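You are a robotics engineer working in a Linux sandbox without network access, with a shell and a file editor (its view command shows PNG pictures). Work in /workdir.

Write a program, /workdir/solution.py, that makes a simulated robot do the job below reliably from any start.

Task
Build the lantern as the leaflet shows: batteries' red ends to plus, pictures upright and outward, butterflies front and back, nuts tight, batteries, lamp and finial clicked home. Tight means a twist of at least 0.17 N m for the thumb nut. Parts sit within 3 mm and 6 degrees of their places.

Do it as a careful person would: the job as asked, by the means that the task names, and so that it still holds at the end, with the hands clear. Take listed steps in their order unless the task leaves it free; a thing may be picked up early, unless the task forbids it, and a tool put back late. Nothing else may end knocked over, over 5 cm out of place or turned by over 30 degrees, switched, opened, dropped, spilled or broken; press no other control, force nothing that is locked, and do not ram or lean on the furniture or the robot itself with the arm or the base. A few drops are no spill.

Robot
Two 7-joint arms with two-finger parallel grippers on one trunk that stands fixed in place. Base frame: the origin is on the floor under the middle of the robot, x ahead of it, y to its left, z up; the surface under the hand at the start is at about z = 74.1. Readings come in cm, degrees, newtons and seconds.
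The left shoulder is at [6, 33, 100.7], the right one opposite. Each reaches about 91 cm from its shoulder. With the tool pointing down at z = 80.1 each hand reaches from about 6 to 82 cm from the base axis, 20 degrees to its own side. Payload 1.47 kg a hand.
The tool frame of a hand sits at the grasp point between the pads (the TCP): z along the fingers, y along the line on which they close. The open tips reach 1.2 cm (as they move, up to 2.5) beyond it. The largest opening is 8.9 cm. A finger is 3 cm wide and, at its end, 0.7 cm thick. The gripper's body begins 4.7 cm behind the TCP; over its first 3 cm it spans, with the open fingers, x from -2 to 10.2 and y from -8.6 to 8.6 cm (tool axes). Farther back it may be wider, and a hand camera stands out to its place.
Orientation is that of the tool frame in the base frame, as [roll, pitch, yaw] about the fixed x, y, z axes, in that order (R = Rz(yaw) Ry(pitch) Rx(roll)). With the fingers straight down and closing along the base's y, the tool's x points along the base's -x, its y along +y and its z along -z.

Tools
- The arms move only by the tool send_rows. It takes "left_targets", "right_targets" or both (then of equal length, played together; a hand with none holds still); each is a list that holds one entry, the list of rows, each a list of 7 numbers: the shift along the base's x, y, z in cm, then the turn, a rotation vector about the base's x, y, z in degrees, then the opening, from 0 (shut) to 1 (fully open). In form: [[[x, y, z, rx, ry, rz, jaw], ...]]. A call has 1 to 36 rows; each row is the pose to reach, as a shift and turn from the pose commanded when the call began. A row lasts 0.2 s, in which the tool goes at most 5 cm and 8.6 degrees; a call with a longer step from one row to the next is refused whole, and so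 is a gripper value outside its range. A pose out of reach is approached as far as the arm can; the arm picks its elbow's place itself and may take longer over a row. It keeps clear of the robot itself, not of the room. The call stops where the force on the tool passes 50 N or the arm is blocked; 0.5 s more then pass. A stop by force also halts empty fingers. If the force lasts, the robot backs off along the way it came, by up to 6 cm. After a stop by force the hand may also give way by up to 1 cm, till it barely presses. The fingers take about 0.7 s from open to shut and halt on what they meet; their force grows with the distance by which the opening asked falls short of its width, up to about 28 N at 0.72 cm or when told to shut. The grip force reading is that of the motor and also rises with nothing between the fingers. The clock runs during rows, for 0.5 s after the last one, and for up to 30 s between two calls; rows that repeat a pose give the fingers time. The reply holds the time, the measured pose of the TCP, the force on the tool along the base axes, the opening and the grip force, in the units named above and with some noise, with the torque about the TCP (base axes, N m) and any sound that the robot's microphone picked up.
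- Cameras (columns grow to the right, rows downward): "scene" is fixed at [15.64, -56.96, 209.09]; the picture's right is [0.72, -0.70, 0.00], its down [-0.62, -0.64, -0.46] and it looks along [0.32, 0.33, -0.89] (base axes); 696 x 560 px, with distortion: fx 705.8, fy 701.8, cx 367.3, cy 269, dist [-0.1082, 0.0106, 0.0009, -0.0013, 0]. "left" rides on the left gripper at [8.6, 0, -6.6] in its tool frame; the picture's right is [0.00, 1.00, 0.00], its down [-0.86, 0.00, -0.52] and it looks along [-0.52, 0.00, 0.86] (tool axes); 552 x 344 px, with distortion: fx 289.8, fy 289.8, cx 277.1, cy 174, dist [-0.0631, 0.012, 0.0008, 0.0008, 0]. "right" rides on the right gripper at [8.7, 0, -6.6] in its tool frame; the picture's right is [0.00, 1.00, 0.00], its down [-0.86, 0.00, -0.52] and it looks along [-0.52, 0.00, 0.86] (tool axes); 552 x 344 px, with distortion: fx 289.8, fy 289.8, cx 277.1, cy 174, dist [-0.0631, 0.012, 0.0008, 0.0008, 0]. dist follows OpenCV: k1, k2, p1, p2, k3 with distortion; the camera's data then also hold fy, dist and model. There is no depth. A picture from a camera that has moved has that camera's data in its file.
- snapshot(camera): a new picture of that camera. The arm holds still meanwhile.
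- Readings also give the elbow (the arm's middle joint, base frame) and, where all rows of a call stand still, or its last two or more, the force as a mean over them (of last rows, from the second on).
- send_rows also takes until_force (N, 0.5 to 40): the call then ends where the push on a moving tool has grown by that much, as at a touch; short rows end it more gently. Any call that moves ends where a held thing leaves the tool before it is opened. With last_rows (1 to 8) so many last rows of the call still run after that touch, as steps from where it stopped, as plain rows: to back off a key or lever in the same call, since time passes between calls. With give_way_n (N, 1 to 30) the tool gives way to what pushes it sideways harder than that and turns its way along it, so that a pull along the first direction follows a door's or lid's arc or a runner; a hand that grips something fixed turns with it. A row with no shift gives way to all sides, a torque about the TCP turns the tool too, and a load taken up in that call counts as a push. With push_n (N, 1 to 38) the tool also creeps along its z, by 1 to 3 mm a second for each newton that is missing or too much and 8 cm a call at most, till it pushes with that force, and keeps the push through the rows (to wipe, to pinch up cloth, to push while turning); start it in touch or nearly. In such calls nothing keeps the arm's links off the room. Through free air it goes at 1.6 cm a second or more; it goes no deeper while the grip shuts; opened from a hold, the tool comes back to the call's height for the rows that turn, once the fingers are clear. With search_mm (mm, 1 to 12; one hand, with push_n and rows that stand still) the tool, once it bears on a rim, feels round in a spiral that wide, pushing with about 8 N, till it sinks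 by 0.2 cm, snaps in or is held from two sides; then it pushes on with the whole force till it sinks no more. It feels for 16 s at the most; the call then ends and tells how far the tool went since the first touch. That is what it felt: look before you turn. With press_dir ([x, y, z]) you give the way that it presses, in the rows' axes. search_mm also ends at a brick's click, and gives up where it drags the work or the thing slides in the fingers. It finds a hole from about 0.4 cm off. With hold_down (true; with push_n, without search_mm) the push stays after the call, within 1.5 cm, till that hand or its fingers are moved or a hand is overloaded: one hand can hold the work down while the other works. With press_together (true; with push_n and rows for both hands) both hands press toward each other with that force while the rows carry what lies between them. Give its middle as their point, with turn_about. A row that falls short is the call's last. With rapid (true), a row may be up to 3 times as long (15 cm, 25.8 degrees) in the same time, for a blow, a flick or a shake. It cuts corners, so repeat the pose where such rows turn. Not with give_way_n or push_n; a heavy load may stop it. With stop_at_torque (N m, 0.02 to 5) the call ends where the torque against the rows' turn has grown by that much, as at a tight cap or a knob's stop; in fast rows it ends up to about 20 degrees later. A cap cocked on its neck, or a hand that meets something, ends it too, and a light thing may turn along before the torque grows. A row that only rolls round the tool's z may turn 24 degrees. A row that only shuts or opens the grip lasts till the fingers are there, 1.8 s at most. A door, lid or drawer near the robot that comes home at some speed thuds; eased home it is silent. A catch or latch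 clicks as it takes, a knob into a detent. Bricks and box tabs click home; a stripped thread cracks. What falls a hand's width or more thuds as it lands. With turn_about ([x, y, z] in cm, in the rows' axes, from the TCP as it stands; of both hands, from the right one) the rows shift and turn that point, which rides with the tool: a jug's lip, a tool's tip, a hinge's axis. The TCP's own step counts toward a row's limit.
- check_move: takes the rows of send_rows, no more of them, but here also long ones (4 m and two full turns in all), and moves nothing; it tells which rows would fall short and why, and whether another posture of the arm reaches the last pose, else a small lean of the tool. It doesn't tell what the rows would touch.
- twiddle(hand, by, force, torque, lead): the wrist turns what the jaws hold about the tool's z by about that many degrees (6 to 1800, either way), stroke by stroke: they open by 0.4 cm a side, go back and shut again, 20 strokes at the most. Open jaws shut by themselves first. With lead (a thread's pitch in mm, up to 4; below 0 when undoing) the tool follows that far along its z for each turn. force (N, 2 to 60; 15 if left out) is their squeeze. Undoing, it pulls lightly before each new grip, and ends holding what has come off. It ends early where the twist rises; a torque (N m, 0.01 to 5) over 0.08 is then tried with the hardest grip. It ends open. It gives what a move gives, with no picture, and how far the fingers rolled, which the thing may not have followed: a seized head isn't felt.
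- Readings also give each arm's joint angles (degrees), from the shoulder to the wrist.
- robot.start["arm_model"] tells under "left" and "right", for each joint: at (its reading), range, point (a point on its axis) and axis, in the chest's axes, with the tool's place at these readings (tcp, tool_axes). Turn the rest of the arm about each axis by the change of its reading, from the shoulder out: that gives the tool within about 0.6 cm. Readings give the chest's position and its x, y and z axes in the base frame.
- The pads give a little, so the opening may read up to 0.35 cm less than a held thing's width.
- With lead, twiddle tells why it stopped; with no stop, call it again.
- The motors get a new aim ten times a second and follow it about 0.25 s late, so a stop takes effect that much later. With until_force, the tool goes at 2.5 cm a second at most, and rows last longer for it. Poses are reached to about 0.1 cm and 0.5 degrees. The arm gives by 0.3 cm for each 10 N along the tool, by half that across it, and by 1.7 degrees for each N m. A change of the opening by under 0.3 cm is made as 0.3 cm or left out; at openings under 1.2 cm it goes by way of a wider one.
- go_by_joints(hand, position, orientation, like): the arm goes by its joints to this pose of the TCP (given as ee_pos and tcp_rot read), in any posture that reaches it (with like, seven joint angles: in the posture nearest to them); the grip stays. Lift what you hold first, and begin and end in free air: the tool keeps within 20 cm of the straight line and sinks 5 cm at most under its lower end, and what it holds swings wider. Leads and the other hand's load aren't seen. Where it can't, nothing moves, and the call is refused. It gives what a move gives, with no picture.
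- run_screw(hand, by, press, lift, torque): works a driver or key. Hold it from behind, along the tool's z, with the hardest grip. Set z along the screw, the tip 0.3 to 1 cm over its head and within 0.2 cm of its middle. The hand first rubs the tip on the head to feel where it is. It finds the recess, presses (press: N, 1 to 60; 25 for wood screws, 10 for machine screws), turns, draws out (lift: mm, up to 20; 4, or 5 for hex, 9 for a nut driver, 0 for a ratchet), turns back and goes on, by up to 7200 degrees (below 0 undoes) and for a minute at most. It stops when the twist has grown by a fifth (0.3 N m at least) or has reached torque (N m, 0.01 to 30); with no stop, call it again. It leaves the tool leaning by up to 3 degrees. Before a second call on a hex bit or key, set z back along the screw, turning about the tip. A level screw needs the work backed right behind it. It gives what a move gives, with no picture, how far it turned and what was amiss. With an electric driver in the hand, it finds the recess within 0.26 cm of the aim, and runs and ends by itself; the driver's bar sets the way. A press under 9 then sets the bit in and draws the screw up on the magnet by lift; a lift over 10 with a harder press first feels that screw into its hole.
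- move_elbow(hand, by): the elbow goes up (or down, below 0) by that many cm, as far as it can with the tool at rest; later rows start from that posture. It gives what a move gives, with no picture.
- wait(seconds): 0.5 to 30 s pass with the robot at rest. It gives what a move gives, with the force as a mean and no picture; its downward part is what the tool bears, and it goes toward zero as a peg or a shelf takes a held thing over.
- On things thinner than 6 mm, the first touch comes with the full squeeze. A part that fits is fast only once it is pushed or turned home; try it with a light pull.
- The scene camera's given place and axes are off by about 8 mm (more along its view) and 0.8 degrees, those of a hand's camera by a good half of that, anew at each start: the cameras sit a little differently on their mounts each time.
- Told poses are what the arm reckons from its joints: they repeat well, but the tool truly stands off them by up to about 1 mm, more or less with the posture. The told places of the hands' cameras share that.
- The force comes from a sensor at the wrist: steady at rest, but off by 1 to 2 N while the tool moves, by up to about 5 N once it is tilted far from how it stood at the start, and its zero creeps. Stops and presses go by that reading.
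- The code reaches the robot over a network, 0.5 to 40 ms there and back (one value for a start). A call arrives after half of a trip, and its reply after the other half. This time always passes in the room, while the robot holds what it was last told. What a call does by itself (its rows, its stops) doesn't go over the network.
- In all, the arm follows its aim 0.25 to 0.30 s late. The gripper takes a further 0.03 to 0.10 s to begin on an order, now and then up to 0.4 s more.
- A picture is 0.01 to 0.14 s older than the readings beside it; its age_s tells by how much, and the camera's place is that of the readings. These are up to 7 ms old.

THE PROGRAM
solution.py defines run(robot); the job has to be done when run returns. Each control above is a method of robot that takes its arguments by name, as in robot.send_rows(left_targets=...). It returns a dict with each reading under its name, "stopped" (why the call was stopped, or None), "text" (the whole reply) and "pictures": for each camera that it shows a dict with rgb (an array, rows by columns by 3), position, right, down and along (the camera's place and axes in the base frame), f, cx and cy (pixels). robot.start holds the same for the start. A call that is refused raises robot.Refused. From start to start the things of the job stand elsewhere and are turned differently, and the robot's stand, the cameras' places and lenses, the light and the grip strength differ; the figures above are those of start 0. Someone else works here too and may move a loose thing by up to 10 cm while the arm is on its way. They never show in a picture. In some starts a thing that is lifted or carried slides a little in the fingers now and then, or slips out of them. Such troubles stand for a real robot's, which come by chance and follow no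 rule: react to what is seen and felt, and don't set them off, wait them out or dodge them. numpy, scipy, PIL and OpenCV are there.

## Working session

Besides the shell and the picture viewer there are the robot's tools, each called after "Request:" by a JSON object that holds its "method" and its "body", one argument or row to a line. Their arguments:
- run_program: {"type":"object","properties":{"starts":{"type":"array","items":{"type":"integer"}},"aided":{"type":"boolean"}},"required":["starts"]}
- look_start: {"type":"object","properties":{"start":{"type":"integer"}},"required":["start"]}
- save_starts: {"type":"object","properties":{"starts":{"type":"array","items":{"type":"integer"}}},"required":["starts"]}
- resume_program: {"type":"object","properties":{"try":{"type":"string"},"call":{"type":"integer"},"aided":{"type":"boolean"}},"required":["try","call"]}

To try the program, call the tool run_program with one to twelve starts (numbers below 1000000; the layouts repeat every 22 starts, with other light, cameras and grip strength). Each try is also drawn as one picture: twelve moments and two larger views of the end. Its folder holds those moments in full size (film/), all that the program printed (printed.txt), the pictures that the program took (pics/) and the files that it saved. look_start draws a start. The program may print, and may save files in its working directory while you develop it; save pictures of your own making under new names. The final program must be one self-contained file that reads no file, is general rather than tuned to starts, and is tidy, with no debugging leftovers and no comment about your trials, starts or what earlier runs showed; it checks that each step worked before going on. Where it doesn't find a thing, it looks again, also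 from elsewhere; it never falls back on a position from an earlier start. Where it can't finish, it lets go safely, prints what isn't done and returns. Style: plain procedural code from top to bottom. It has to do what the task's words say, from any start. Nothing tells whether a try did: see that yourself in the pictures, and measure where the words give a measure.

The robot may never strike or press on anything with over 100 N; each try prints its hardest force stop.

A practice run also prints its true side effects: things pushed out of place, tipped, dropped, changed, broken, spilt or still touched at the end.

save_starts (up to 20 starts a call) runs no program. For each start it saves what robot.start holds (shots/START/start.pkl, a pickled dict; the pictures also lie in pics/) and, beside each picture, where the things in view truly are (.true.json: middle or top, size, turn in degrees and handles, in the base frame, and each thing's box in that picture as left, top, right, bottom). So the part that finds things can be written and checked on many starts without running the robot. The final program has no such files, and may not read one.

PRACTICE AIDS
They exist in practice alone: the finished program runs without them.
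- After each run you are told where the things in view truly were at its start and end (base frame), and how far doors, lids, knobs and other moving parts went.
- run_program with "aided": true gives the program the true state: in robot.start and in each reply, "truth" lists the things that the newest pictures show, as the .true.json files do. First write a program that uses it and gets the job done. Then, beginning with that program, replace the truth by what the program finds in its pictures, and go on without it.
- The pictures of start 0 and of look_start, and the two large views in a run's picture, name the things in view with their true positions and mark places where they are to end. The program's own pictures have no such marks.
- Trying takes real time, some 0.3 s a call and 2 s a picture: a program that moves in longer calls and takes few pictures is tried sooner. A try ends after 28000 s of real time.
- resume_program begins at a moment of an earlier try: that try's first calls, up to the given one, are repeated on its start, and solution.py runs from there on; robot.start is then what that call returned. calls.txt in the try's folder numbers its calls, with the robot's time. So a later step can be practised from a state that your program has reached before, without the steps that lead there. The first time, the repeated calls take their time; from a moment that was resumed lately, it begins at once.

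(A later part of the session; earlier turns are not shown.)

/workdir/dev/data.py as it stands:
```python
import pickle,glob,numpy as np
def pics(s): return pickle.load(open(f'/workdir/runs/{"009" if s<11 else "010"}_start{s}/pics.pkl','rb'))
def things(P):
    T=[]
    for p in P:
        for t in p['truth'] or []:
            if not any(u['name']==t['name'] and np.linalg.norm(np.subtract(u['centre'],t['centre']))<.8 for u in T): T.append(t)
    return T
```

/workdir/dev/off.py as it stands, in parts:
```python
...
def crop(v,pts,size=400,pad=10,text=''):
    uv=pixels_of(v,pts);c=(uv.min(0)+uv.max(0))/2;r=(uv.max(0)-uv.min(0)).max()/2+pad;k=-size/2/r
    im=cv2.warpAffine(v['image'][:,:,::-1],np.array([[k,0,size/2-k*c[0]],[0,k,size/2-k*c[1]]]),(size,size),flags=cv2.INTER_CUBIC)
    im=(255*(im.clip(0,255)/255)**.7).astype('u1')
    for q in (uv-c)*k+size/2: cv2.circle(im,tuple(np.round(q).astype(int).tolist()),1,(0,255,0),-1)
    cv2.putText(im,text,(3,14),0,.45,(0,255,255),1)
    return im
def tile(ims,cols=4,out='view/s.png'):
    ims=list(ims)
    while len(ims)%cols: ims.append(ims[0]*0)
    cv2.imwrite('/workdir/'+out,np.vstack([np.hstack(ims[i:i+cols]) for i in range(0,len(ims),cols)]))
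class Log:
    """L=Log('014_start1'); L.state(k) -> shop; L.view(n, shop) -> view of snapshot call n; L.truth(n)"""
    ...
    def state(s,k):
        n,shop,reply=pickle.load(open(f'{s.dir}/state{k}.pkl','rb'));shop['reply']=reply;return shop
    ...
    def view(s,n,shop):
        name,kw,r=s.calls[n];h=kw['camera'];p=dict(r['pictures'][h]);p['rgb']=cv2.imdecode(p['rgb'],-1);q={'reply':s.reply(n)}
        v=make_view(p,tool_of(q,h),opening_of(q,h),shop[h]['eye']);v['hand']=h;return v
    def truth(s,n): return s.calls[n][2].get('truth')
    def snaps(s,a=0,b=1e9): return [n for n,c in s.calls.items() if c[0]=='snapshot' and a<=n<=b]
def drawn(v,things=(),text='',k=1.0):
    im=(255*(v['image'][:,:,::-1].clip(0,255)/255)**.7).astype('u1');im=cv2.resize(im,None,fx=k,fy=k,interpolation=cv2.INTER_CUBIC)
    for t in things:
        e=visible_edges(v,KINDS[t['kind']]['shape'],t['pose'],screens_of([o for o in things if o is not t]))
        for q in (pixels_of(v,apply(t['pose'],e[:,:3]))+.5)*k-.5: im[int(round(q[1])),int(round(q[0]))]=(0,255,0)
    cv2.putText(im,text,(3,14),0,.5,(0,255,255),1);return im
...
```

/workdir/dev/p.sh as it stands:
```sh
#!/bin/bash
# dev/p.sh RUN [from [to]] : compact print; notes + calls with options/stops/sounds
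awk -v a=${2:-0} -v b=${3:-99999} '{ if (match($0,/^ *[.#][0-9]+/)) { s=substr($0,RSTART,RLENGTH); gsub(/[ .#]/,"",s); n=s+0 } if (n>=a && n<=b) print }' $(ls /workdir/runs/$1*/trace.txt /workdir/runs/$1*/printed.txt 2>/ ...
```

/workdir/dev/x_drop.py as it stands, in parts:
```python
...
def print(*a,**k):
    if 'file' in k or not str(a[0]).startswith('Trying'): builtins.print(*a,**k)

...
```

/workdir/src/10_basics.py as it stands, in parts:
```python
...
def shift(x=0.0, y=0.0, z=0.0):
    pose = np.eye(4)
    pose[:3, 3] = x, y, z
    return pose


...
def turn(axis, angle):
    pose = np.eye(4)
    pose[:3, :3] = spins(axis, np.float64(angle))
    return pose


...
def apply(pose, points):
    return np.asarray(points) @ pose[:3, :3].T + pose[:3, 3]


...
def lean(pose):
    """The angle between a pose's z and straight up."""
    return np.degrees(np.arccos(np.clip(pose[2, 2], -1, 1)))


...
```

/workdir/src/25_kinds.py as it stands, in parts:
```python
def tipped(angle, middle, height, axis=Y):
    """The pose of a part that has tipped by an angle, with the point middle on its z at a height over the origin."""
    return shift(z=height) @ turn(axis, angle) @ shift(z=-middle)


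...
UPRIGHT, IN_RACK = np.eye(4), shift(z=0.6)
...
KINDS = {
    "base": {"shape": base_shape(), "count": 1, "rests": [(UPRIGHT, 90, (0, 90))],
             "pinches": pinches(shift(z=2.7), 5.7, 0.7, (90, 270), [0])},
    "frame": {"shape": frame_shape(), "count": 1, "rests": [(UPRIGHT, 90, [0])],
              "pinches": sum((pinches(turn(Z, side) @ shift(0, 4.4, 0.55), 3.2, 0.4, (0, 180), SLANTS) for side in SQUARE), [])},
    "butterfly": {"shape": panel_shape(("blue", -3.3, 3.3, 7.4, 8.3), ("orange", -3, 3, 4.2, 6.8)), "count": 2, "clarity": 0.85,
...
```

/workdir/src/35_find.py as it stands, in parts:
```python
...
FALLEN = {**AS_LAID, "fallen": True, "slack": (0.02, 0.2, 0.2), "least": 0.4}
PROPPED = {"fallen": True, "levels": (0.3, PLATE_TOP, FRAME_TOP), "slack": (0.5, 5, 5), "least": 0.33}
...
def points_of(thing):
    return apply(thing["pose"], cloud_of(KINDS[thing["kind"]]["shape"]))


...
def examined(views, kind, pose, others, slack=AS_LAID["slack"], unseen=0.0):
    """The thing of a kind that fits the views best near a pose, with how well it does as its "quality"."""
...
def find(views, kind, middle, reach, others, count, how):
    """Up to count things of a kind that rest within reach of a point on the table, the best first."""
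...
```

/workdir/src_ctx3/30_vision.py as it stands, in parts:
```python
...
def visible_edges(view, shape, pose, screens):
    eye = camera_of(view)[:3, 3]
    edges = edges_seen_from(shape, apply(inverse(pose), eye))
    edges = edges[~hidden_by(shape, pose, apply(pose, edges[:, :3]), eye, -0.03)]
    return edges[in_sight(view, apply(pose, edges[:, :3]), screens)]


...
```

```bash
cd /workdir; for s in 77 86; do echo == $s; W=200 dev/p.sh 025_start$s | grep -n -i -E "nut|TROUBLE" | head -48 | cut -c1-190; done
```

```text
== 77
77:#222 t372 TROUBLE the shade has moved
132:#356 t567 TROUBLE the hand was stopped on its way across
199:#530 t795 === STEP 13.0 nut cpu 92.63
200:#530 t795 take nut right 3.41 tilt 0.06 0 2.24 [54.9 -23.72 73.93]
201:#536 t802 near nut 0.88 0.88 [0 0.02 0.01 0 0 0]
202:#549 t817 load nut 0.82 [0 -0.01 0.09 0 0.63 0]
204:#551 t818 load nut 0.81 [-0.03 0 0.03 -0.01 0.29 0]
207:#554 t822 touch nut 0.45
208:#554 t822 in nut 0.45
214:#566 t996 seated nut 0.7 [0.01 -0.06 -0.07 0.2 -0.05 0]
215:#566 t996 === STEP 14.0 nut cpu 94.69
216:#566 t996 take nut right 3.68 tilt 0.11 0 2.24 [51.56 -31.26 73.99]
217:#572 t1004 near nut 0.85 0.86 [-0.02 0.07 0.01 0 0 0]
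218:#585 t1019 load nut 0.81 [-0.09 -0.01 -0.33 -0.01 0.15 0]
220:#587 t1021 load nut 0.8 [-0.02 0.01 0.04 -0.01 0.38 -0.02]
223:#590 t1025 touch nut 0.48
224:#590 t1025 in nut 0.48
230:#602 t1197 seated nut 0.8 [-0.01 -0.03 -0.08 -0.03 -0.24 0]
231:#602 t1197 === STEP 15.0 nut cpu 96.73
232:#602 t1197 take nut right 3.4 tilt 0.09 0 2.24 [61.41 -18.8 73.97]
233:#607 t1204 near nut 0.82 0.82 [-0.04 0 0 0 0 0]
235:#611 t1209 TROUBLE the hand was stopped on its way across
241:#626 t1238 candidate nut 1.0 [60.46 -17.66 73.64] 1.21 0.6
242:#632 t1254 confirm nut [60.48 -17.65 73.62] 0.59 0.61
243:#632 t1254 candidate nut 1.0 [74.46 -28.5 86.29] 84.45 0.55
244:#632 t1254 take nut right 3.47 tilt 0.59 0 2.24 [60.48 -17.65 73.62]
245:#637 t1262 near nut 0.65 0.59 [-0.06 0.01 0 0.0 0 -0.01]
246:#650 t1276 load nut 0.48 [0.01 0.01 -0.15 -0.01 0.59 0]
248:#652 t1278 load nut 0.47 [0.01 -0.01 -0.05 0 0.3 0]
251:#655 t1282 touch nut 0.0
252:#655 t1282 in nut 0.0
258:#667 t1447 seated nut 0.63 [0.04 -0.05 -0.4 0.14 -0.28 0]
260:#674 t1456 seated nut 0.55 [0 -0.05 -0.43 0.48 0.19 0]
261:#674 t1456 TROUBLE the nut does not sit in its place
267:#681 t1468 seated nut 0.55 [-0.04 -0.01 -0.36 0.3 0.18 0]
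269:#687 t1483 seated nut 0.56 [0 -0.05 -0.43 0.42 0.22 0]
270:#687 t1483 TROUBLE the nut does not sit in its place
275:#694 t1495 seated nut 0.57 [-0.06 -0.01 -0.37 0.3 0.22 0]
277:#700 t1510 seated nut 0.55 [0 -0.05 -0.43 0.4 0.32 0.01]
278:#700 t1510 TROUBLE the nut does not sit in its place
284:#707 t1522 seated nut 0.59 [-0.05 -0.01 -0.35 0.21 0.19 0]
286:#713 t1538 seated nut 0.56 [0 -0.05 -0.43 0.33 0.16 0]
287:#713 t1538 TROUBLE the nut does not sit in its place
294:#720 t1549 seated nut 0.58 [-0.05 -0.01 -0.36 0.26 0.21 0]
296:#726 t1566 seated nut 0.56 [0 -0.06 -0.44 0.34 0.27 0]
297:#726 t1566 TROUBLE the nut does not sit in its place
307:#733 t1577 seated nut 0.56 [-0.05 0 -0.35 0.27 0.16 0]
309:#739 t1594 seated nut 0.57 [-0.01 -0.07 -0.43 0.38 0.33 0.01]
== 86
158:#379 t561 === STEP 13.0 nut cpu 44.1
159:#379 t561 take nut right 3.73 tilt 0.03 0 2.24 [46.15 -21.01 73.92]
160:#385 t570 near nut 0.82 0.78 [-0.01 -0.02 0 0 0 0]
161:#392 t579 load nut 0.86 [0.02 -0.01 0.05 0 0.69 0]
163:#394 t580 load nut 0.83 [-0.03 0.01 -0.01 -0.01 0.09 0]
166:#397 t584 touch nut 0.51
167:#397 t584 in nut 0.51
173:#409 t757 seated nut 0.77 [-0.03 -0.02 -0.1 -0.05 -0.48 0]
174:#409 t757 === STEP 14.0 nut cpu 46.95
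175:#409 t757 take nut right 3.89 tilt 0.04 0 2.24 [51.48 -23.34 73.93]
176:#415 t765 near nut 0.78 0.77 [-0.01 0.03 0.01 0 0 0]
177:#422 t773 load nut 0.89 [-0.03 0.02 0.08 -0.05 0.48 0.01]
179:#424 t774 load nut 0.84 [-0.01 0 0 -0.03 0.15 0.01]
182:#427 t778 touch nut 0.5
183:#427 t778 in nut 0.5
189:#439 t949 seated nut 0.76 [-0.05 0.02 -0.13 -0.28 -0.11 0]
190:#439 t949 === STEP 15.0 nut cpu 48.76
191:#439 t949 take nut right 3.42 tilt 0.07 0 2.24 [63.83 -25.25 73.95]
192:#445 t956 near nut 0.82 0.74 [-0.02 0 0.01 0 0 0]
194:#449 t962 TROUBLE the hand was stopped on its way up
200:#464 t990 candidate nut 1.0 [63.61 -22.41 73.43] 0.33 0.47
201:#470 t1003 confirm nut [63.62 -22.37 73.5] 0.92 0.55
202:#470 t1003 take nut right 4.08 tilt 0.92 0 2.24 [63.62 -22.37 73.5]
203:#477 t1013 near nut 0.63 0.52 [-0.06 0.01 0.01 0 0 0.02]
204:#486 t1023 load nut 0.3 [-0.05 -0.02 -0.17 -0.02 0.12 0]
206:#488 t1024 load nut 0.41 [-0.03 0.04 0.07 -0.03 0.2 -0.05]
209:#491 t1029 touch nut 0.15
210:#491 t1029 in nut 0.15
216:#503 t1192 seated nut 0.62 [-0.02 -0.01 -0.44 -0.4 0.04 0]
218:#510 t1206 seated nut 0.51 [-0.04 0 -0.43 -0.27 0.43 0]
219:#510 t1206 TROUBLE the nut does not sit in its place
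225:#517 t1216 seated nut 0.6 [0.02 -0.04 -0.4 0.05 0.03 0]
227:#523 t1237 seated nut 0.5 [-0.05 -0.01 -0.43 -0.08 0.37 0]
228:#523 t1237 TROUBLE the nut does not sit in its place
236:#530 t1248 seated nut 0.43 [-0.04 0 -0.32 0.03 -0.48 0]
238:#536 t1271 seated nut 0.49 [-0.02 -0.01 -0.43 -0.12 0.34 0]
239:#536 t1271 TROUBLE the nut does not sit in its place
244:#543 t1282 seated nut 0.59 [0.01 -0.04 -0.4 -0.03 0.13 0]
246:#549 t1303 seated nut 0.5 [-0.04 -0.02 -0.43 0.05 0.28 0]
247:#549 t1303 TROUBLE the nut does not sit in its place
253:#556 t1315 seated nut 0.44 [-0.03 0 -0.32 0 -0.5 0]
255:#562 t1339 seated nut 0.49 [-0.03 -0.01 -0.42 -0.03 0.14 0]
256:#562 t1339 TROUBLE the nut does not sit in its place
264:#569 t1349 seated nut 0.61 [0.01 -0.04 -0.4 -0.03 0.15 0]
266:#575 t1370 seated nut 0.49 [-0.03 -0.01 -0.43 0.15 0.19 0]
267:#575 t1370 TROUBLE the nut does not sit in its place
274:#582 t1382 seated nut 0.44 [-0.03 -0.01 -0.33 -0.06 -0.37 0]
276:#588 t1405 seated nut 0.5 [-0.03 -0.01 -0.43 -0.16 0.34 0.01]
```

```bash
cd /workdir; cat dev/off.py | head -70; cat src/35_find.py; grep -n "def nut_shape" -A8 src/20_shapes.py
```

```text
import pickle,time,sys,os,glob
os.environ['OMP_NUM_THREADS']=os.environ['OPENBLAS_NUM_THREADS']='1'
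sys.path.insert(0,'/workdir/dev')
for f in sorted(glob.glob('/workdir/src/*.py')): exec(compile(open(f).read(),f,'exec'))
cv2.setNumThreads(1)
import data
np.set_printoptions(precision=2,suppress=True,linewidth=200)
TRUTH=pickle.load(open('/workdir/dev/truth22.pkl','rb'))
def load(P,mounts=None):
    mounts=mounts or {h:np.eye(4) for h in HANDS};V=[]
    tab={h:np.median([p['rgb'][::8,::8] for p in P if p.get('hand','right')==h][:6] or [P[0]['rgb']],(0,1,2)).astype('f4') for h in HANDS}
    for p in P:
        h=p.get('hand','right')
        if 'tools' in p: T=p['tools'][h]; o=p['openings'][h]
        else: T=shift(*p['tcp'][0]);T[:3,:3]=p['tcp'][1]; o=p.get('opening',8.88)
        v=make_view(p,T,o,dict(mount=mounts[h],table=tab[h]));v.update(hand=h,tag=p['tag'],opening=o);V.append(v)
    return V,mounts
def PP(x,y,z,yaw): return shift(x,y,z)@turn(Z,yaw)
def crop(v,pts,size=400,pad=10,text=''):
    uv=pixels_of(v,pts);c=(uv.min(0)+uv.max(0))/2;r=(uv.max(0)-uv.min(0)).max()/2+pad;k=-size/2/r
    im=cv2.warpAffine(v['image'][:,:,::-1],np.array([[k,0,size/2-k*c[0]],[0,k,size/2-k*c[1]]]),(size,size),flags=cv2.INTER_CUBIC)
    im=(255*(im.clip(0,255)/255)**.7).astype('u1')
    for q in (uv-c)*k+size/2: cv2.circle(im,tuple(np.round(q).astype(int).tolist()),1,(0,255,0),-1)
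    cv2.putText(im,text,(3,14),0,.45,(0,255,255),1)
    return im
def tile(ims,cols=4,out='view/s.png'):
    ims=list(ims)
    while len(ims)%cols: ims.append(ims[0]*0)
    cv2.imwrite('/workdir/'+out,np.vstack([np.hstack(ims[i:i+cols]) for i in range(0,len(ims),cols)]))
class Log:
    """L=Log('014_start1'); L.state(k) -> shop; L.view(n, shop) -> view of snapshot call n; L.truth(n)"""
    def __init__(s,run):
        s.dir=sorted(glob.glob(f'/workdir/runs/{run}*'),key=len)[0];s.start,log=pickle.load(open(s.dir+'/log.pkl','rb'));log=[l for l in log if not isinstance(l[2],str)]
        import re
        txt=open(s.dir+('/trace.txt' if os.path.exists(s.dir+'/trace.txt') else '/printed.txt')).read();s.txt=txt
        last=int(re.findall(r'#(\d+) t\d+ END',txt)[-1]);s.calls={last-len(log)+1+i:l for i,l in enumerate(log)}
    def state(s,k):
        n,shop,reply=pickle.load(open(f'{s.dir}/state{k}.pkl','rb'));shop['reply']=reply;return shop
    def reply(s,n):
        while s.calls[n][0]=='snapshot':n-=1
        return s.calls[n][2]
    def view(s,n,shop):
        name,kw,r=s.calls[n];h=kw['camera'];p=dict(r['pictures'][h]);p['rgb']=cv2.imdecode(p['rgb'],-1);q={'reply':s.reply(n)}
        v=make_view(p,tool_of(q,h),opening_of(q,h),shop[h]['eye']);v['hand']=h;return v
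    def truth(s,n): return s.calls[n][2].get('truth')
    def snaps(s,a=0,b=1e9): return [n for n,c in s.calls.items() if c[0]=='snapshot' and a<=n<=b]
def drawn(v,things=(),text='',k=1.0):
    im=(255*(v['image'][:,:,::-1].clip(0,255)/255)**.7).astype('u1');im=cv2.resize(im,None,fx=k,fy=k,interpolation=cv2.INTER_CUBIC)
    for t in things:
        e=visible_edges(v,KINDS[t['kind']]['shape'],t['pose'],screens_of([o for o in things if o is not t]))
        for q in (pixels_of(v,apply(t['pose'],e[:,:3]))+.5)*k-.5: im[int(round(q[1])),int(round(q[0]))]=(0,255,0)
    cv2.putText(im,text,(3,14),0,.5,(0,255,255),1);return im
class Replay:
    """Fake robot that answers with the logged replies from call n on."""
    class Refused(Exception): pass
    def __init__(s,L,n=0): s.L=L;s.n=n;s.start=L.start
    def __getattr__(s,name):
        def call(**kw):
            s.n+=1;nm,k,r=s.L.calls[s.n];assert nm==name,(s.n,nm,name)
            return {**r,'pictures':{c:{**p,'rgb':cv2.imdecode(p['rgb'],-1)} for c,p in r['pictures'].items()}}
        return call
def note(*a): print('note',*[np.round(x,2) if isinstance(x,(np.ndarray,float)) else x for x in a])
def new_shop(robot):
    shop={"robot":robot,"reply":robot.start,"table":74.1,"things":[],"clutter":np.zeros((0,3)),"failed":[],"in doubt":None,"clicked":False}
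    for hand in HANDS:
        shop[hand]={**read_arm(robot.start,hand),"jaw":FULL_OPENING,"load":None,"parked":False,"eye":{"mount":np.eye(4),"table":np.ones(3,np.float32)}}
        shop["reply"]=robot.move_elbow(hand=hand,by=12)
    return shop
def case(i,D=[]):
    """-> kind, true centre, tilt, shop (without the part), the first three free-hand views that show the place, all such views"""


# ---------------------------------------------------------------- finding things

# Ranges of hue, saturation and brightness, in a picture that is scaled so that the table is a grey of brightness 1.
COLOURS = {
    "wood": (2, 37, 0.22, 2, 0.15, 1.7), "black": (-999, 999, -1, 0.22, -1, 0.75), "white": (-999, 999, -1, 0.18, 1.36, 9),
    "paper": (-999, 999, -1, 0.3, 1.25, 9), "amber": (28, 60, 0.28, 2, 0.3, 9), "brass": (25, 72, 0.27, 2, 0.4, 9),
    "blue": (184, 226, 0.2, 2, 0.4, 9), "orange": (7, 32, 0.5, 2, 0.4, 9), "crimson": (-26, 8, 0.48, 2, 0.3, 9),
    "teal": (158, 197, 0.35, 2, 0.3, 9), "green": (95, 156, 0.24, 2, 0.3, 9), "red": (-17, 19, 0.45, 2, 0.8, 9),
    "pink": (-55, -3, 0.26, 2, 0.6, 9), "bare": (-999, 999, -1, 0.2, 0.62, 9),
}
LEAST_SUPPORT = 0.25

# How things are looked for: whether they may have fallen over, on which levels over the table, how far their height
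# and their two tilts may be off, and the least quality that counts as found.
AS_LAID = {"fallen": False, "levels": [0], "slack": (0.1, 0.2, 0.2), "least": 0.2}
FALLEN = {**AS_LAID, "fallen": True, "slack": (0.02, 0.2, 0.2), "least": 0.4}
PROPPED = {"fallen": True, "levels": (0.3, PLATE_TOP, FRAME_TOP), "slack": (0.5, 5, 5), "least": 0.33}


def tint(view, colour):
    """How much each pixel is of a colour, from 0 to 1."""
    if colour not in view["tints"]:
        hue, saturation, value = cv2.split(cv2.cvtColor(cv2.blur(view["image"], (3, 3)) / view["table"], cv2.COLOR_RGB2HSV))
        h0, h1, s0, s1, v0, v1 = COLOURS[colour]
        inside = np.minimum.reduce([((h1 - h0) / 2 - np.abs(wrapped(hue - (h0 + h1) / 2))) / 8, (saturation - s0) / 0.12,
                                    (s1 - saturation) / 0.12, (value - v0) / 0.2, (v1 - value) / 0.2])
        view["tints"][colour] = np.uint8(np.clip(inside + 0.5, 0, 1) * view["open"])
    return view["tints"][colour]


def colour_spots(shape):
    """For each colour of a shape, points that lie well inside its solids of that colour."""
    spots = {}
    for solid in shape["solids"]:
        if solid["colour"]:
            middle, half = solid["cloud"].mean(axis=0), np.ptp(solid["cloud"], axis=0) / 2
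            spots.setdefault(solid["colour"], []).extend(middle + (solid["cloud"] - middle) * np.maximum(1 - 0.5 / half, 0.5))
    return {colour: np.random.default_rng(0).permutation(points)[:40] for colour, points in spots.items()}


def spots_around(points):
    """Points beside a group of points, each as high as the highest of those near it."""
    trials = (points[:, None] + 1.5 * circle(12)).reshape(-1, 3)
    gaps = length(trials[:, None, :2] - points[:, :2])
    trials[:, 2] = np.where(gaps < 2.2, points[:, 2], 0).max(axis=1)
    return trials[gaps.min(axis=1) > 1.35]


def colour_map(views, colour, level):
    """For a grid of points, the share of the views that show a colour there."""
    shown, seen = np.zeros(level.shape[:2], np.float32), np.zeros(level.shape[:2], np.float32)
    for view in views:
        pixels = pixels_of(view, level)
        shown += sample(tint(view, colour), pixels)
        seen += sample(view["open"], pixels)
    return shown / (seen + 40)


def likely_places(views, shape, rest, period, middle, reach):
    """Places on the level of middle and within reach of it where the colours of a resting shape show, the best first."""
    cell, footprint = 0.4, apply(rest, cloud_of(shape))[:, :2]
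    xs, ys = [np.arange(-r, r, cell) for r in reach]
    grid = np.stack(np.meshgrid(xs, ys, [0]), -1)[:, :, 0] + middle
    maps, patterns = {}, []
    for colour, spots in colour_spots(shape).items():
        inside = apply(rest, spots)
        outside = spots_around(inside)
        beyond = length(outside[:, None, :2] - footprint).min(axis=1) > 0.6
        outside = outside[beyond] if beyond.sum() > 3 else outside
        patterns.append((colour, inside, outside[::len(outside) // 30 + 1]))
    best, best_yaw = np.zeros(grid.shape[:2]), np.zeros(grid.shape[:2])
    for yaw in range(0, max(period, 1), 5 if np.ptp(footprint) > 10 else 10):
        scores = []
        for colour, inside, outside in patterns:
            scores.append(0)
            for points, weight in ((inside, 1 / len(inside)), (outside, -0.5 / len(outside))):
                for x, y, z in np.rint(apply(turn(Z, yaw), points) / [cell, cell, 0.7]).astype(int):
                    if (colour, z) not in maps:
                        maps[colour, z] = np.pad(colour_map(views, colour, grid + 0.7 * z * Z), 64)
                    scores[-1] += weight * maps[colour, z][64 + y:, 64 + x:][:len(ys), :len(xs)]
        score = np.prod(np.maximum(scores, 0), axis=0) ** (1 / len(scores))
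        best, best_yaw = np.maximum(best, score), np.where(score > best, yaw, best_yaw)
    peaks = np.argwhere((best >= cv2.dilate(best, np.ones((9, 9)))) & (best > max(0.15, 0.3 * best.max())))
    return [shift(*grid[row, column]) @ turn(Z, best_yaw[row, column]) for row, column in sorted(peaks, key=lambda peak: -best[tuple(peak)])]


def colour_support(views, shape, pose, screens, unseen=0.0):
    """How well the views show the shape's colours where it is, from 0 to 1."""
    shares = []
    for colour, spots in colour_spots(shape).items():
        spots = apply(pose, spots)
        covers = screens + [({"solids": [solid]}, pose) for solid in shape["solids"] if solid["colour"] != colour]
        shown = [share for view in views
                 for share in sample(tint(view, colour), pixels_of(view, spots)[None])[0][in_sight(view, spots, covers)]]
        shares += [np.mean(shown) / 255] if len(shown) > 3 else []
    return np.prod(shares) ** (1 / len(shares)) if shares else unseen


def screens_of(things):
    return [(KINDS[thing["kind"]]["shape"], thing["pose"]) for thing in things]


def points_of(thing):
    return apply(thing["pose"], cloud_of(KINDS[thing["kind"]]["shape"]))


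def overlaps(thing, others):
    """Whether a thing would share its room with one of the others, rather than lie beside it or on it."""
    shape = KINDS[thing["kind"]]["shape"]
    spots = apply(thing["pose"], np.concatenate(list(colour_spots(shape).values()))) + 0.35 * Z
    for other_shape, pose in screens_of(others):
        local = apply(inverse(pose), spots)
        inside = [np.all(local @ solid["planes"][:, :3].T < solid["planes"][:, 3] + 0.15, axis=1) for solid in other_shape["solids"]]
        same = other_shape is shape and length(pose[:3, 3] - thing["pose"][:3, 3]) < 1.2 + 0.3 * np.ptp(cloud_of(shape)[:, 0])
        if same or np.any(inside, axis=0).mean() > 0.1:
            return True
    return False


def examined(views, kind, pose, others, slack=AS_LAID["slack"], unseen=0.0):
    """The thing of a kind that fits the views best near a pose, with how well it does as its "quality"."""
    shape, screens = KINDS[kind]["shape"], screens_of(others)
    wide = [0.35 + 0.04 * np.ptp(cloud_of(shape)[:, 0]), 0.5, *slack, 7]
    for spread in (wide, wide, [0.15, 0.15, *np.minimum(slack, (0.1, 0.5, 0.5)), 2]):
        pivot = shift(*apply(pose, cloud_of(shape).mean(axis=0))) @ turn(Z, heading(pose[:3, 1]) - 90)
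        pose, support = fit_pose(views, shape, pose, spread, screens, pivot)
    quality = support * np.sqrt(colour_support(views, shape, pose, screens, unseen)) / KINDS[kind].get("clarity", 1)
    return {"kind": kind, "pose": pose, "seat": None, "quality": quality}


def find(views, kind, middle, reach, others, count, how):
    """Up to count things of a kind that rest within reach of a point on the table, the best first."""
    found, chosen = [], []
    for (side, rest, period, twists), level in itertools.product(rests_of(kind, how["fallen"]), how["levels"]):
        shape = KINDS[side]["shape"]
        places = likely_places(views, shape, rest, period, middle + level * Z, reach)[:40]
        poses = (place @ turn(Z, twist) @ rest for place in places for twist in twists)
        likely = (pose for pose in poses if not overlaps({"kind": side, "pose": pose}, others)
                  and colour_support(views, shape, pose, screens_of(others)) > 0.25)
        found += [examined(views, side, pose, others, how["slack"]) for pose in itertools.islice(likely, (3 * count + 2) * len(twists))]
    for thing in sorted(found, key=lambda thing: -thing["quality"]):
        if thing["quality"] > how["least"] and not overlaps(thing, others + chosen):
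            chosen.append(thing)
    return chosen[:count]


def corner_fullness(views, pose):
    """How fully the two lower corners of a panel's back show: less where they are cut off, as at its true lower end."""
    inward, shares = np.arange(-0.3, 0.7, 0.02), []
    for view, side in itertools.product(views, (-1, 1)):
        corner = apply(pose, np.stack(np.meshgrid(side * (3.9 - inward), [0.15], inward), -1)[0])
        patch = sample(view["image"], pixels_of(view, corner))[..., 2]
        patch = (patch - np.median(patch[0])) / max(patch[-1, -1] - np.median(patch[0]), 10)
        shares.append(patch[np.argmax(patch[:, -1] > 0.8), np.argmax(patch[-1] > 0.8)])
    return np.median(shares)


def plus_side(views, pose):
    """The base's pose, turned so that its x points to the red plus marks."""
    def redness(turned):
        marks = apply(turned, np.concatenate([0.15 * circle(4) + [1, y, PLATE_TOP] for y in (-1.4, 1.4)]))
        shown = np.concatenate([sample(view["image"], pixels_of(view, marks)[None])[0][in_sight(view, marks, [])] for view in views])
        return np.mean(np.log((shown[:, 0] + 5) / (shown[:, 1] + 5))) if len(shown) else 0
    return max(pose, pose @ turn(Z, 180), key=redness)
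148:def nut_shape():
149-    return join(lathe(None, [(0.78, 0), (0.78, 0.3), (1.12, 0.42)], rings=[0]), lathe("brass", [(1.12, 0.42), (1.12, 1.4)]),
150-                ring(0.33, 0), ring(0.33, 1.4))
151-
152-
153-def roof_shape():
154-    return join(lathe(None, [(3.05, 0), (3.05, 0.6)], rings=[0]), lathe(None, [(0.3, 4), (0.3, 5)], rings=[1]),
155-                lathe("teal", [(3.8, 0.6), (3.8, 0.9), (1.49, 2.37), (1.49, 4)]))
156-
```

```bash
cd /workdir; cat > /tmp/a.py <<'E'
exec(open('/workdir/dev/off.py').read())
ims=[]
for run,ns in (('025_start77',(626,632,637,650,667,674)),('025_start86',(464,470,477,486,503,510))):
    L=Log(run);shop=L.state(15)
    for n in ns:
        m=max(s for s in L.snaps() if s<=n)
        tr=[t for t in (L.truth(m) or []) if 'nut' in t['name']]
        if n in (ns[1],ns[-1]): print(run,m,[{k:v for k,v in t.items() if k not in('box','boxes')} for t in tr][:5])
E
python3 /tmp/a.py | cut -c1-1100; ls runs | tail -3
```

```text
025_start77 632 [{'name': 'thumb nut', 'centre': [60.4, -17.7, 74.7], 'size': [2.3, 2.3, 1.4], 'yaw': 138.0, 'tilt': 180, 'foot_top_z': [74.0, 75.4]}]
025_start77 674 [{'name': 'thumb nut', 'centre': [27.2, 14.3, 86.3], 'size': [2.3, 2.3, 1.4], 'yaw': 59.0, 'tilt': 0, 'foot_top_z': [85.6, 87.0]}]
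025_start86 470 [{'name': 'thumb nut', 'centre': [60.3, -12.9, 86.2], 'size': [2.3, 2.3, 1.4], 'yaw': -80.0, 'tilt': 0, 'foot_top_z': [85.5, 86.9]}]
025_start86 510 [{'name': 'thumb nut', 'centre': [60.4, -12.9, 86.2], 'size': [2.3, 2.3, 1.4], 'yaw': -80.0, 'tilt': 0, 'foot_top_z': [85.5, 86.9]}]
025_start85
025_start86
025_start87
```

```bash
cd /workdir; cat > /tmp/a.py <<'E'
exec(open('/workdir/dev/off.py').read())
ims=[]
for run,ns in (('025_start77',(626,632,637,650,667,674)),('025_start86',(464,470,477,486,503,510))):
    L=Log(run);shop=L.state(15)
    for m in L.snaps(ns[0]-8,ns[-1]+8):
        tr=[t for t in (L.truth(m) or []) if 'nut' in t['name']]
        print(run[-2:],m,[(t['centre'],t['tilt']) for t in tr][:5])
    for n in ns[1:]:
        m=max(s for s in L.snaps() if s<=n)
        ims.append(drawn(L.view(m,shop),text=f'{run[-2:]} {m}'))
tile([ims[i] for i in (0,1,2,3,5,6,7,8)],3)
E
python3 /tmp/a.py | cut -c1-200
```

```text
77 618 [([27.0, 14.6, 86.3], 0)]
77 620 [([27.0, 14.6, 86.3], 0)]
77 622 [([60.4, -17.7, 74.7], 180)]
77 624 [([60.4, -17.7, 74.7], 180)]
77 626 [([60.4, -17.7, 74.7], 180)]
77 628 [([60.4, -17.7, 74.7], 180)]
77 630 [([60.4, -17.7, 74.7], 180)]
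77 632 [([60.4, -17.7, 74.7], 180)]
77 635 [([60.4, -17.7, 74.7], 180)]
77 637 [([60.4, -17.7, 74.7], 180)]
77 650 [([36.2, 5.4, 92.6], 180)]
77 652 [([36.2, 5.6, 89.3], 180)]
77 667 [([27.2, 14.3, 86.3], 0)]
77 670 [([27.2, 14.3, 86.3], 0)]
77 672 [([27.2, 14.3, 86.3], 0)]
77 674 [([27.2, 14.3, 86.3], 0)]
77 676 [([27.2, 14.3, 86.3], 0)]
77 678 [([27.2, 14.3, 86.3], 0)]
77 680 [([27.2, 14.3, 86.3], 0)]
77 681 [([27.2, 14.3, 86.3], 0)]
86 456 [([60.3, -12.9, 86.2], 0)]
86 458 [([60.3, -12.9, 86.2], 0)]
86 460 [([60.3, -12.9, 86.2], 0)]
86 462 [([60.3, -12.9, 86.2], 0)]
86 464 [([60.3, -12.9, 86.2], 0)]
86 466 [([63.6, -22.3, 74.6], 180)]
86 468 [([63.6, -22.3, 74.6], 180)]
86 470 [([60.3, -12.9, 86.2], 0)]
86 475 [([63.6, -22.3, 74.6], 180)]
86 477 [([63.6, -22.3, 74.6], 180)]
86 486 [([60.3, -12.9, 86.2], 0)]
86 488 [([60.3, -12.9, 86.2], 0)]
86 503 [([60.4, -12.9, 86.2], 0)]
86 506 [([60.4, -12.9, 86.2], 0)]
86 508 [([60.4, -12.9, 86.2], 0)]
86 510 [([60.4, -12.9, 86.2], 0)]
86 512 [([60.4, -12.9, 86.2], 0)]
86 514 [([60.4, -12.9, 86.2], 0)]
86 516 [([60.4, -12.9, 86.2], 0)]
86 517 [([60.4, -12.9, 86.2], 0)]
```

View /workdir/view/s.png

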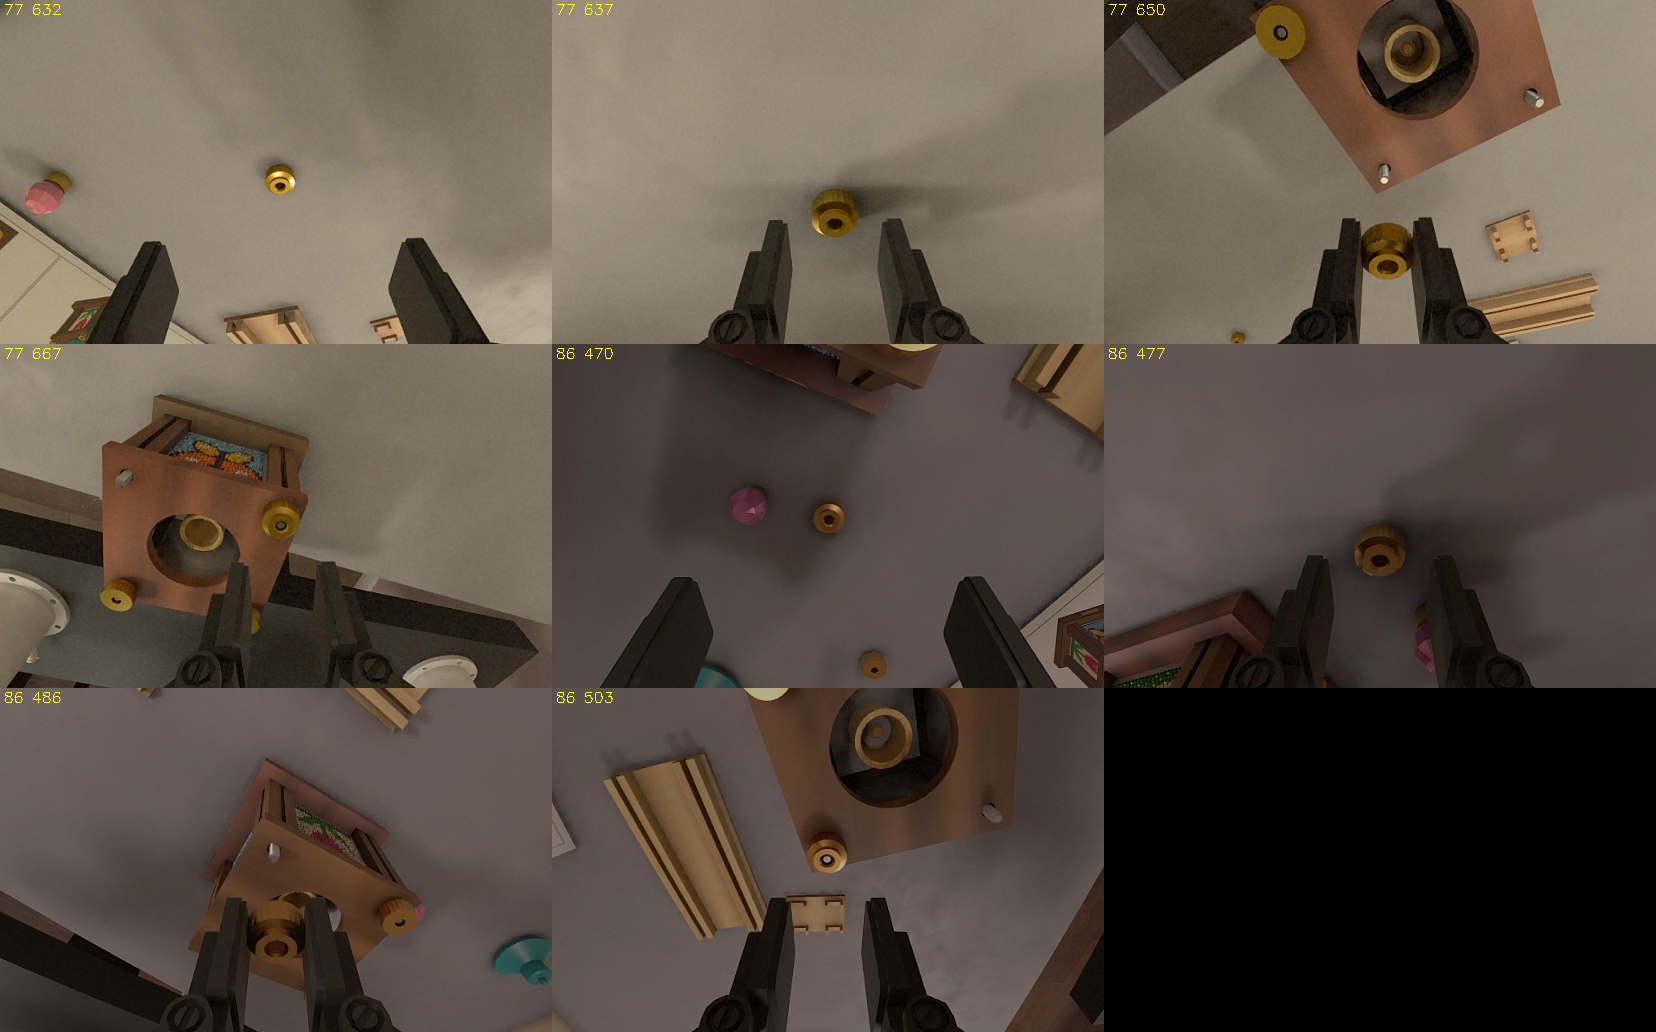

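```bash
cd /workdir; cat > /tmp/a.py <<'E'
exec(open('/workdir/dev/off.py').read())
ims=[]
for run,ns,c in (('025_start77',(622,624,626,628,630,632,635,637),(60.4,-17.7)),('025_start86',(460,462,464,466,468,470,475,477),(63.6,-22.3))):
    L=Log(run);shop=L.state(15)
    V=[L.view(n,shop) for n in ns]
    for name,vs in (('far',V[:3]),('conf',V[3:6]),('near',V[6:7]),('near2',V[7:])):
        out=[]
        for rest,sl in ((UPRIGHT,FALLEN),(tipped(180,1.4,0),FALLEN),(UPRIGHT,PROPPED),(tipped(180,1.4,0),PROPPED)):
            t=examined(vs,'nut',shift(*c,shop['table'])@rest,[],sl['slack']);out.append((round(t['quality'],2),round(points_of(t)[:,2].min()-shop['table'],2)))
        print(run[-2:],name,out)
    t=examined(V,'nut',shift(*c,shop['table'])@tipped(180,1.4,0),[],FALLEN['slack'])
    for v in (V[1],V[4],V[6],V[7]):
        t2=examined([v],'nut',t['pose'],[],FALLEN['slack'])
        e=visible_edges(v,KINDS['nut']['shape'],t2['pose'],[]);ims.append(crop(v,apply(t2['pose'],e[:,:3]),400,6))
    print([ (round(x['quality'],2),round(lean(x['pose']))) for x in find(V[:3],'nut',np.r_[c,shop['table']],(4,4),[],3,{**FALLEN,'least':0})])
tile(ims,4)
E
python3 /tmp/a.py | sed 's/np.float64//g' | cut -c1-200; grep -n "def lathe" -A32 src/20_shapes.py
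```

```text
77 far [((0.36), (-0.04)), ((0.0), (-0.0)), ((0.6), (-0.42)), ((0.0), (-0.1))]
77 conf [((0.3), (0.04)), ((0.0), (0.0)), ((0.62), (-0.42)), ((0.0), (-0.01))]
77 near [((0.54), (-0.0)), ((0.0), (-0.01)), ((0.64), (-0.6)), ((0.0), (-0.33))]
77 near2 [((0.34), (-0.0)), ((0.0), (-0.02)), ((0.46), (-0.44)), ((0.0), (-0.26))]
[((0.36), 0)]
86 far [((0.36), (-0.04)), ((0.0), (-0.02)), ((0.47), (-0.45)), ((0.0), (-0.09))]
86 conf [((0.36), (-0.05)), ((0.0), (0.01)), ((0.55), (-0.41)), ((0.0), (-0.04))]
86 near [((0.52), (-0.01)), ((0.0), (-0.01)), ((0.62), (-0.48)), ((0.0), (-0.16))]
86 near2 [((0.24), (-0.01)), ((0.0), (-0.01)), ((0.33), (-0.41)), ((0.0), (-0.14))]
[((0.36), 0)]
53:def lathe(colour, profile, x=0.0, y=0.0, rings=None):
54-    """A round body from (radius, z) pairs; rings lists the pairs that show as an edge."""
55-    out = circle(16)
56-    pieces = [ring(*profile[i], x, y) for i in (range(len(profile)) if rings is None else rings)]
57-    for (r0, z0), (r1, z1) in zip(profile, profile[1:]):
58-        if z1 > z0:
59-            slope = (r1 - r0) / (z1 - z0)
60-            sides = np.c_[out - slope * Z, out @ [x, y, 0] + 0.98 * r0 - slope * z0] / np.hypot(1, slope)
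61-            levels = np.linspace(z0, z1, int(np.hypot(z1 - z0, r1 - r0) / 0.7) + 2)
62-            cloud = np.concatenate([out[::1 if r0 > 1 else 2] * (r0 + slope * (z - z0)) + [x, y, z] for z in levels])
63-            solid = {"colour": colour, "planes": np.r_[sides, [[0, 0, 1, z1], [0, 0, -1, -z0]]], "cloud": cloud}
64-            pieces.append({"solids": [solid], "cones": [(x, y, z0, z1, r0, slope)]})
65-    return join(*pieces)
66-
67-
68-def cloud_of(shape):
69-    return np.concatenate([solid["cloud"] for solid in shape["solids"]])
70-
71-
72-def edges_seen_from(shape, eye):
73-    """The edges of a shape, with the outlines that its round parts show to an eye."""
74-    edges = list(shape["edges"])
75-    for x, y, z0, z1, r0, slope in shape["cones"]:
76-        away = eye[:2] - [x, y]
77-        cosine = (r0 + slope * (eye[2] - z0)) / max(length(away), 1e-6)
78-        if abs(cosine) < 0.97:
79-            for angle in np.arctan2(away[1], away[0]) + np.array([1, -1]) * np.arccos(cosine):
80-                out = np.array([np.cos(angle), np.sin(angle), 0])
81-                edges += line(out * r0 + [x, y, z0], out * (r0 + slope * (z1 - z0)) + [x, y, z1])["edges"]
82-    return np.concatenate(edges)
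83-
84-
85-def hidden_by(shape, pose, points, eye, margin):
```

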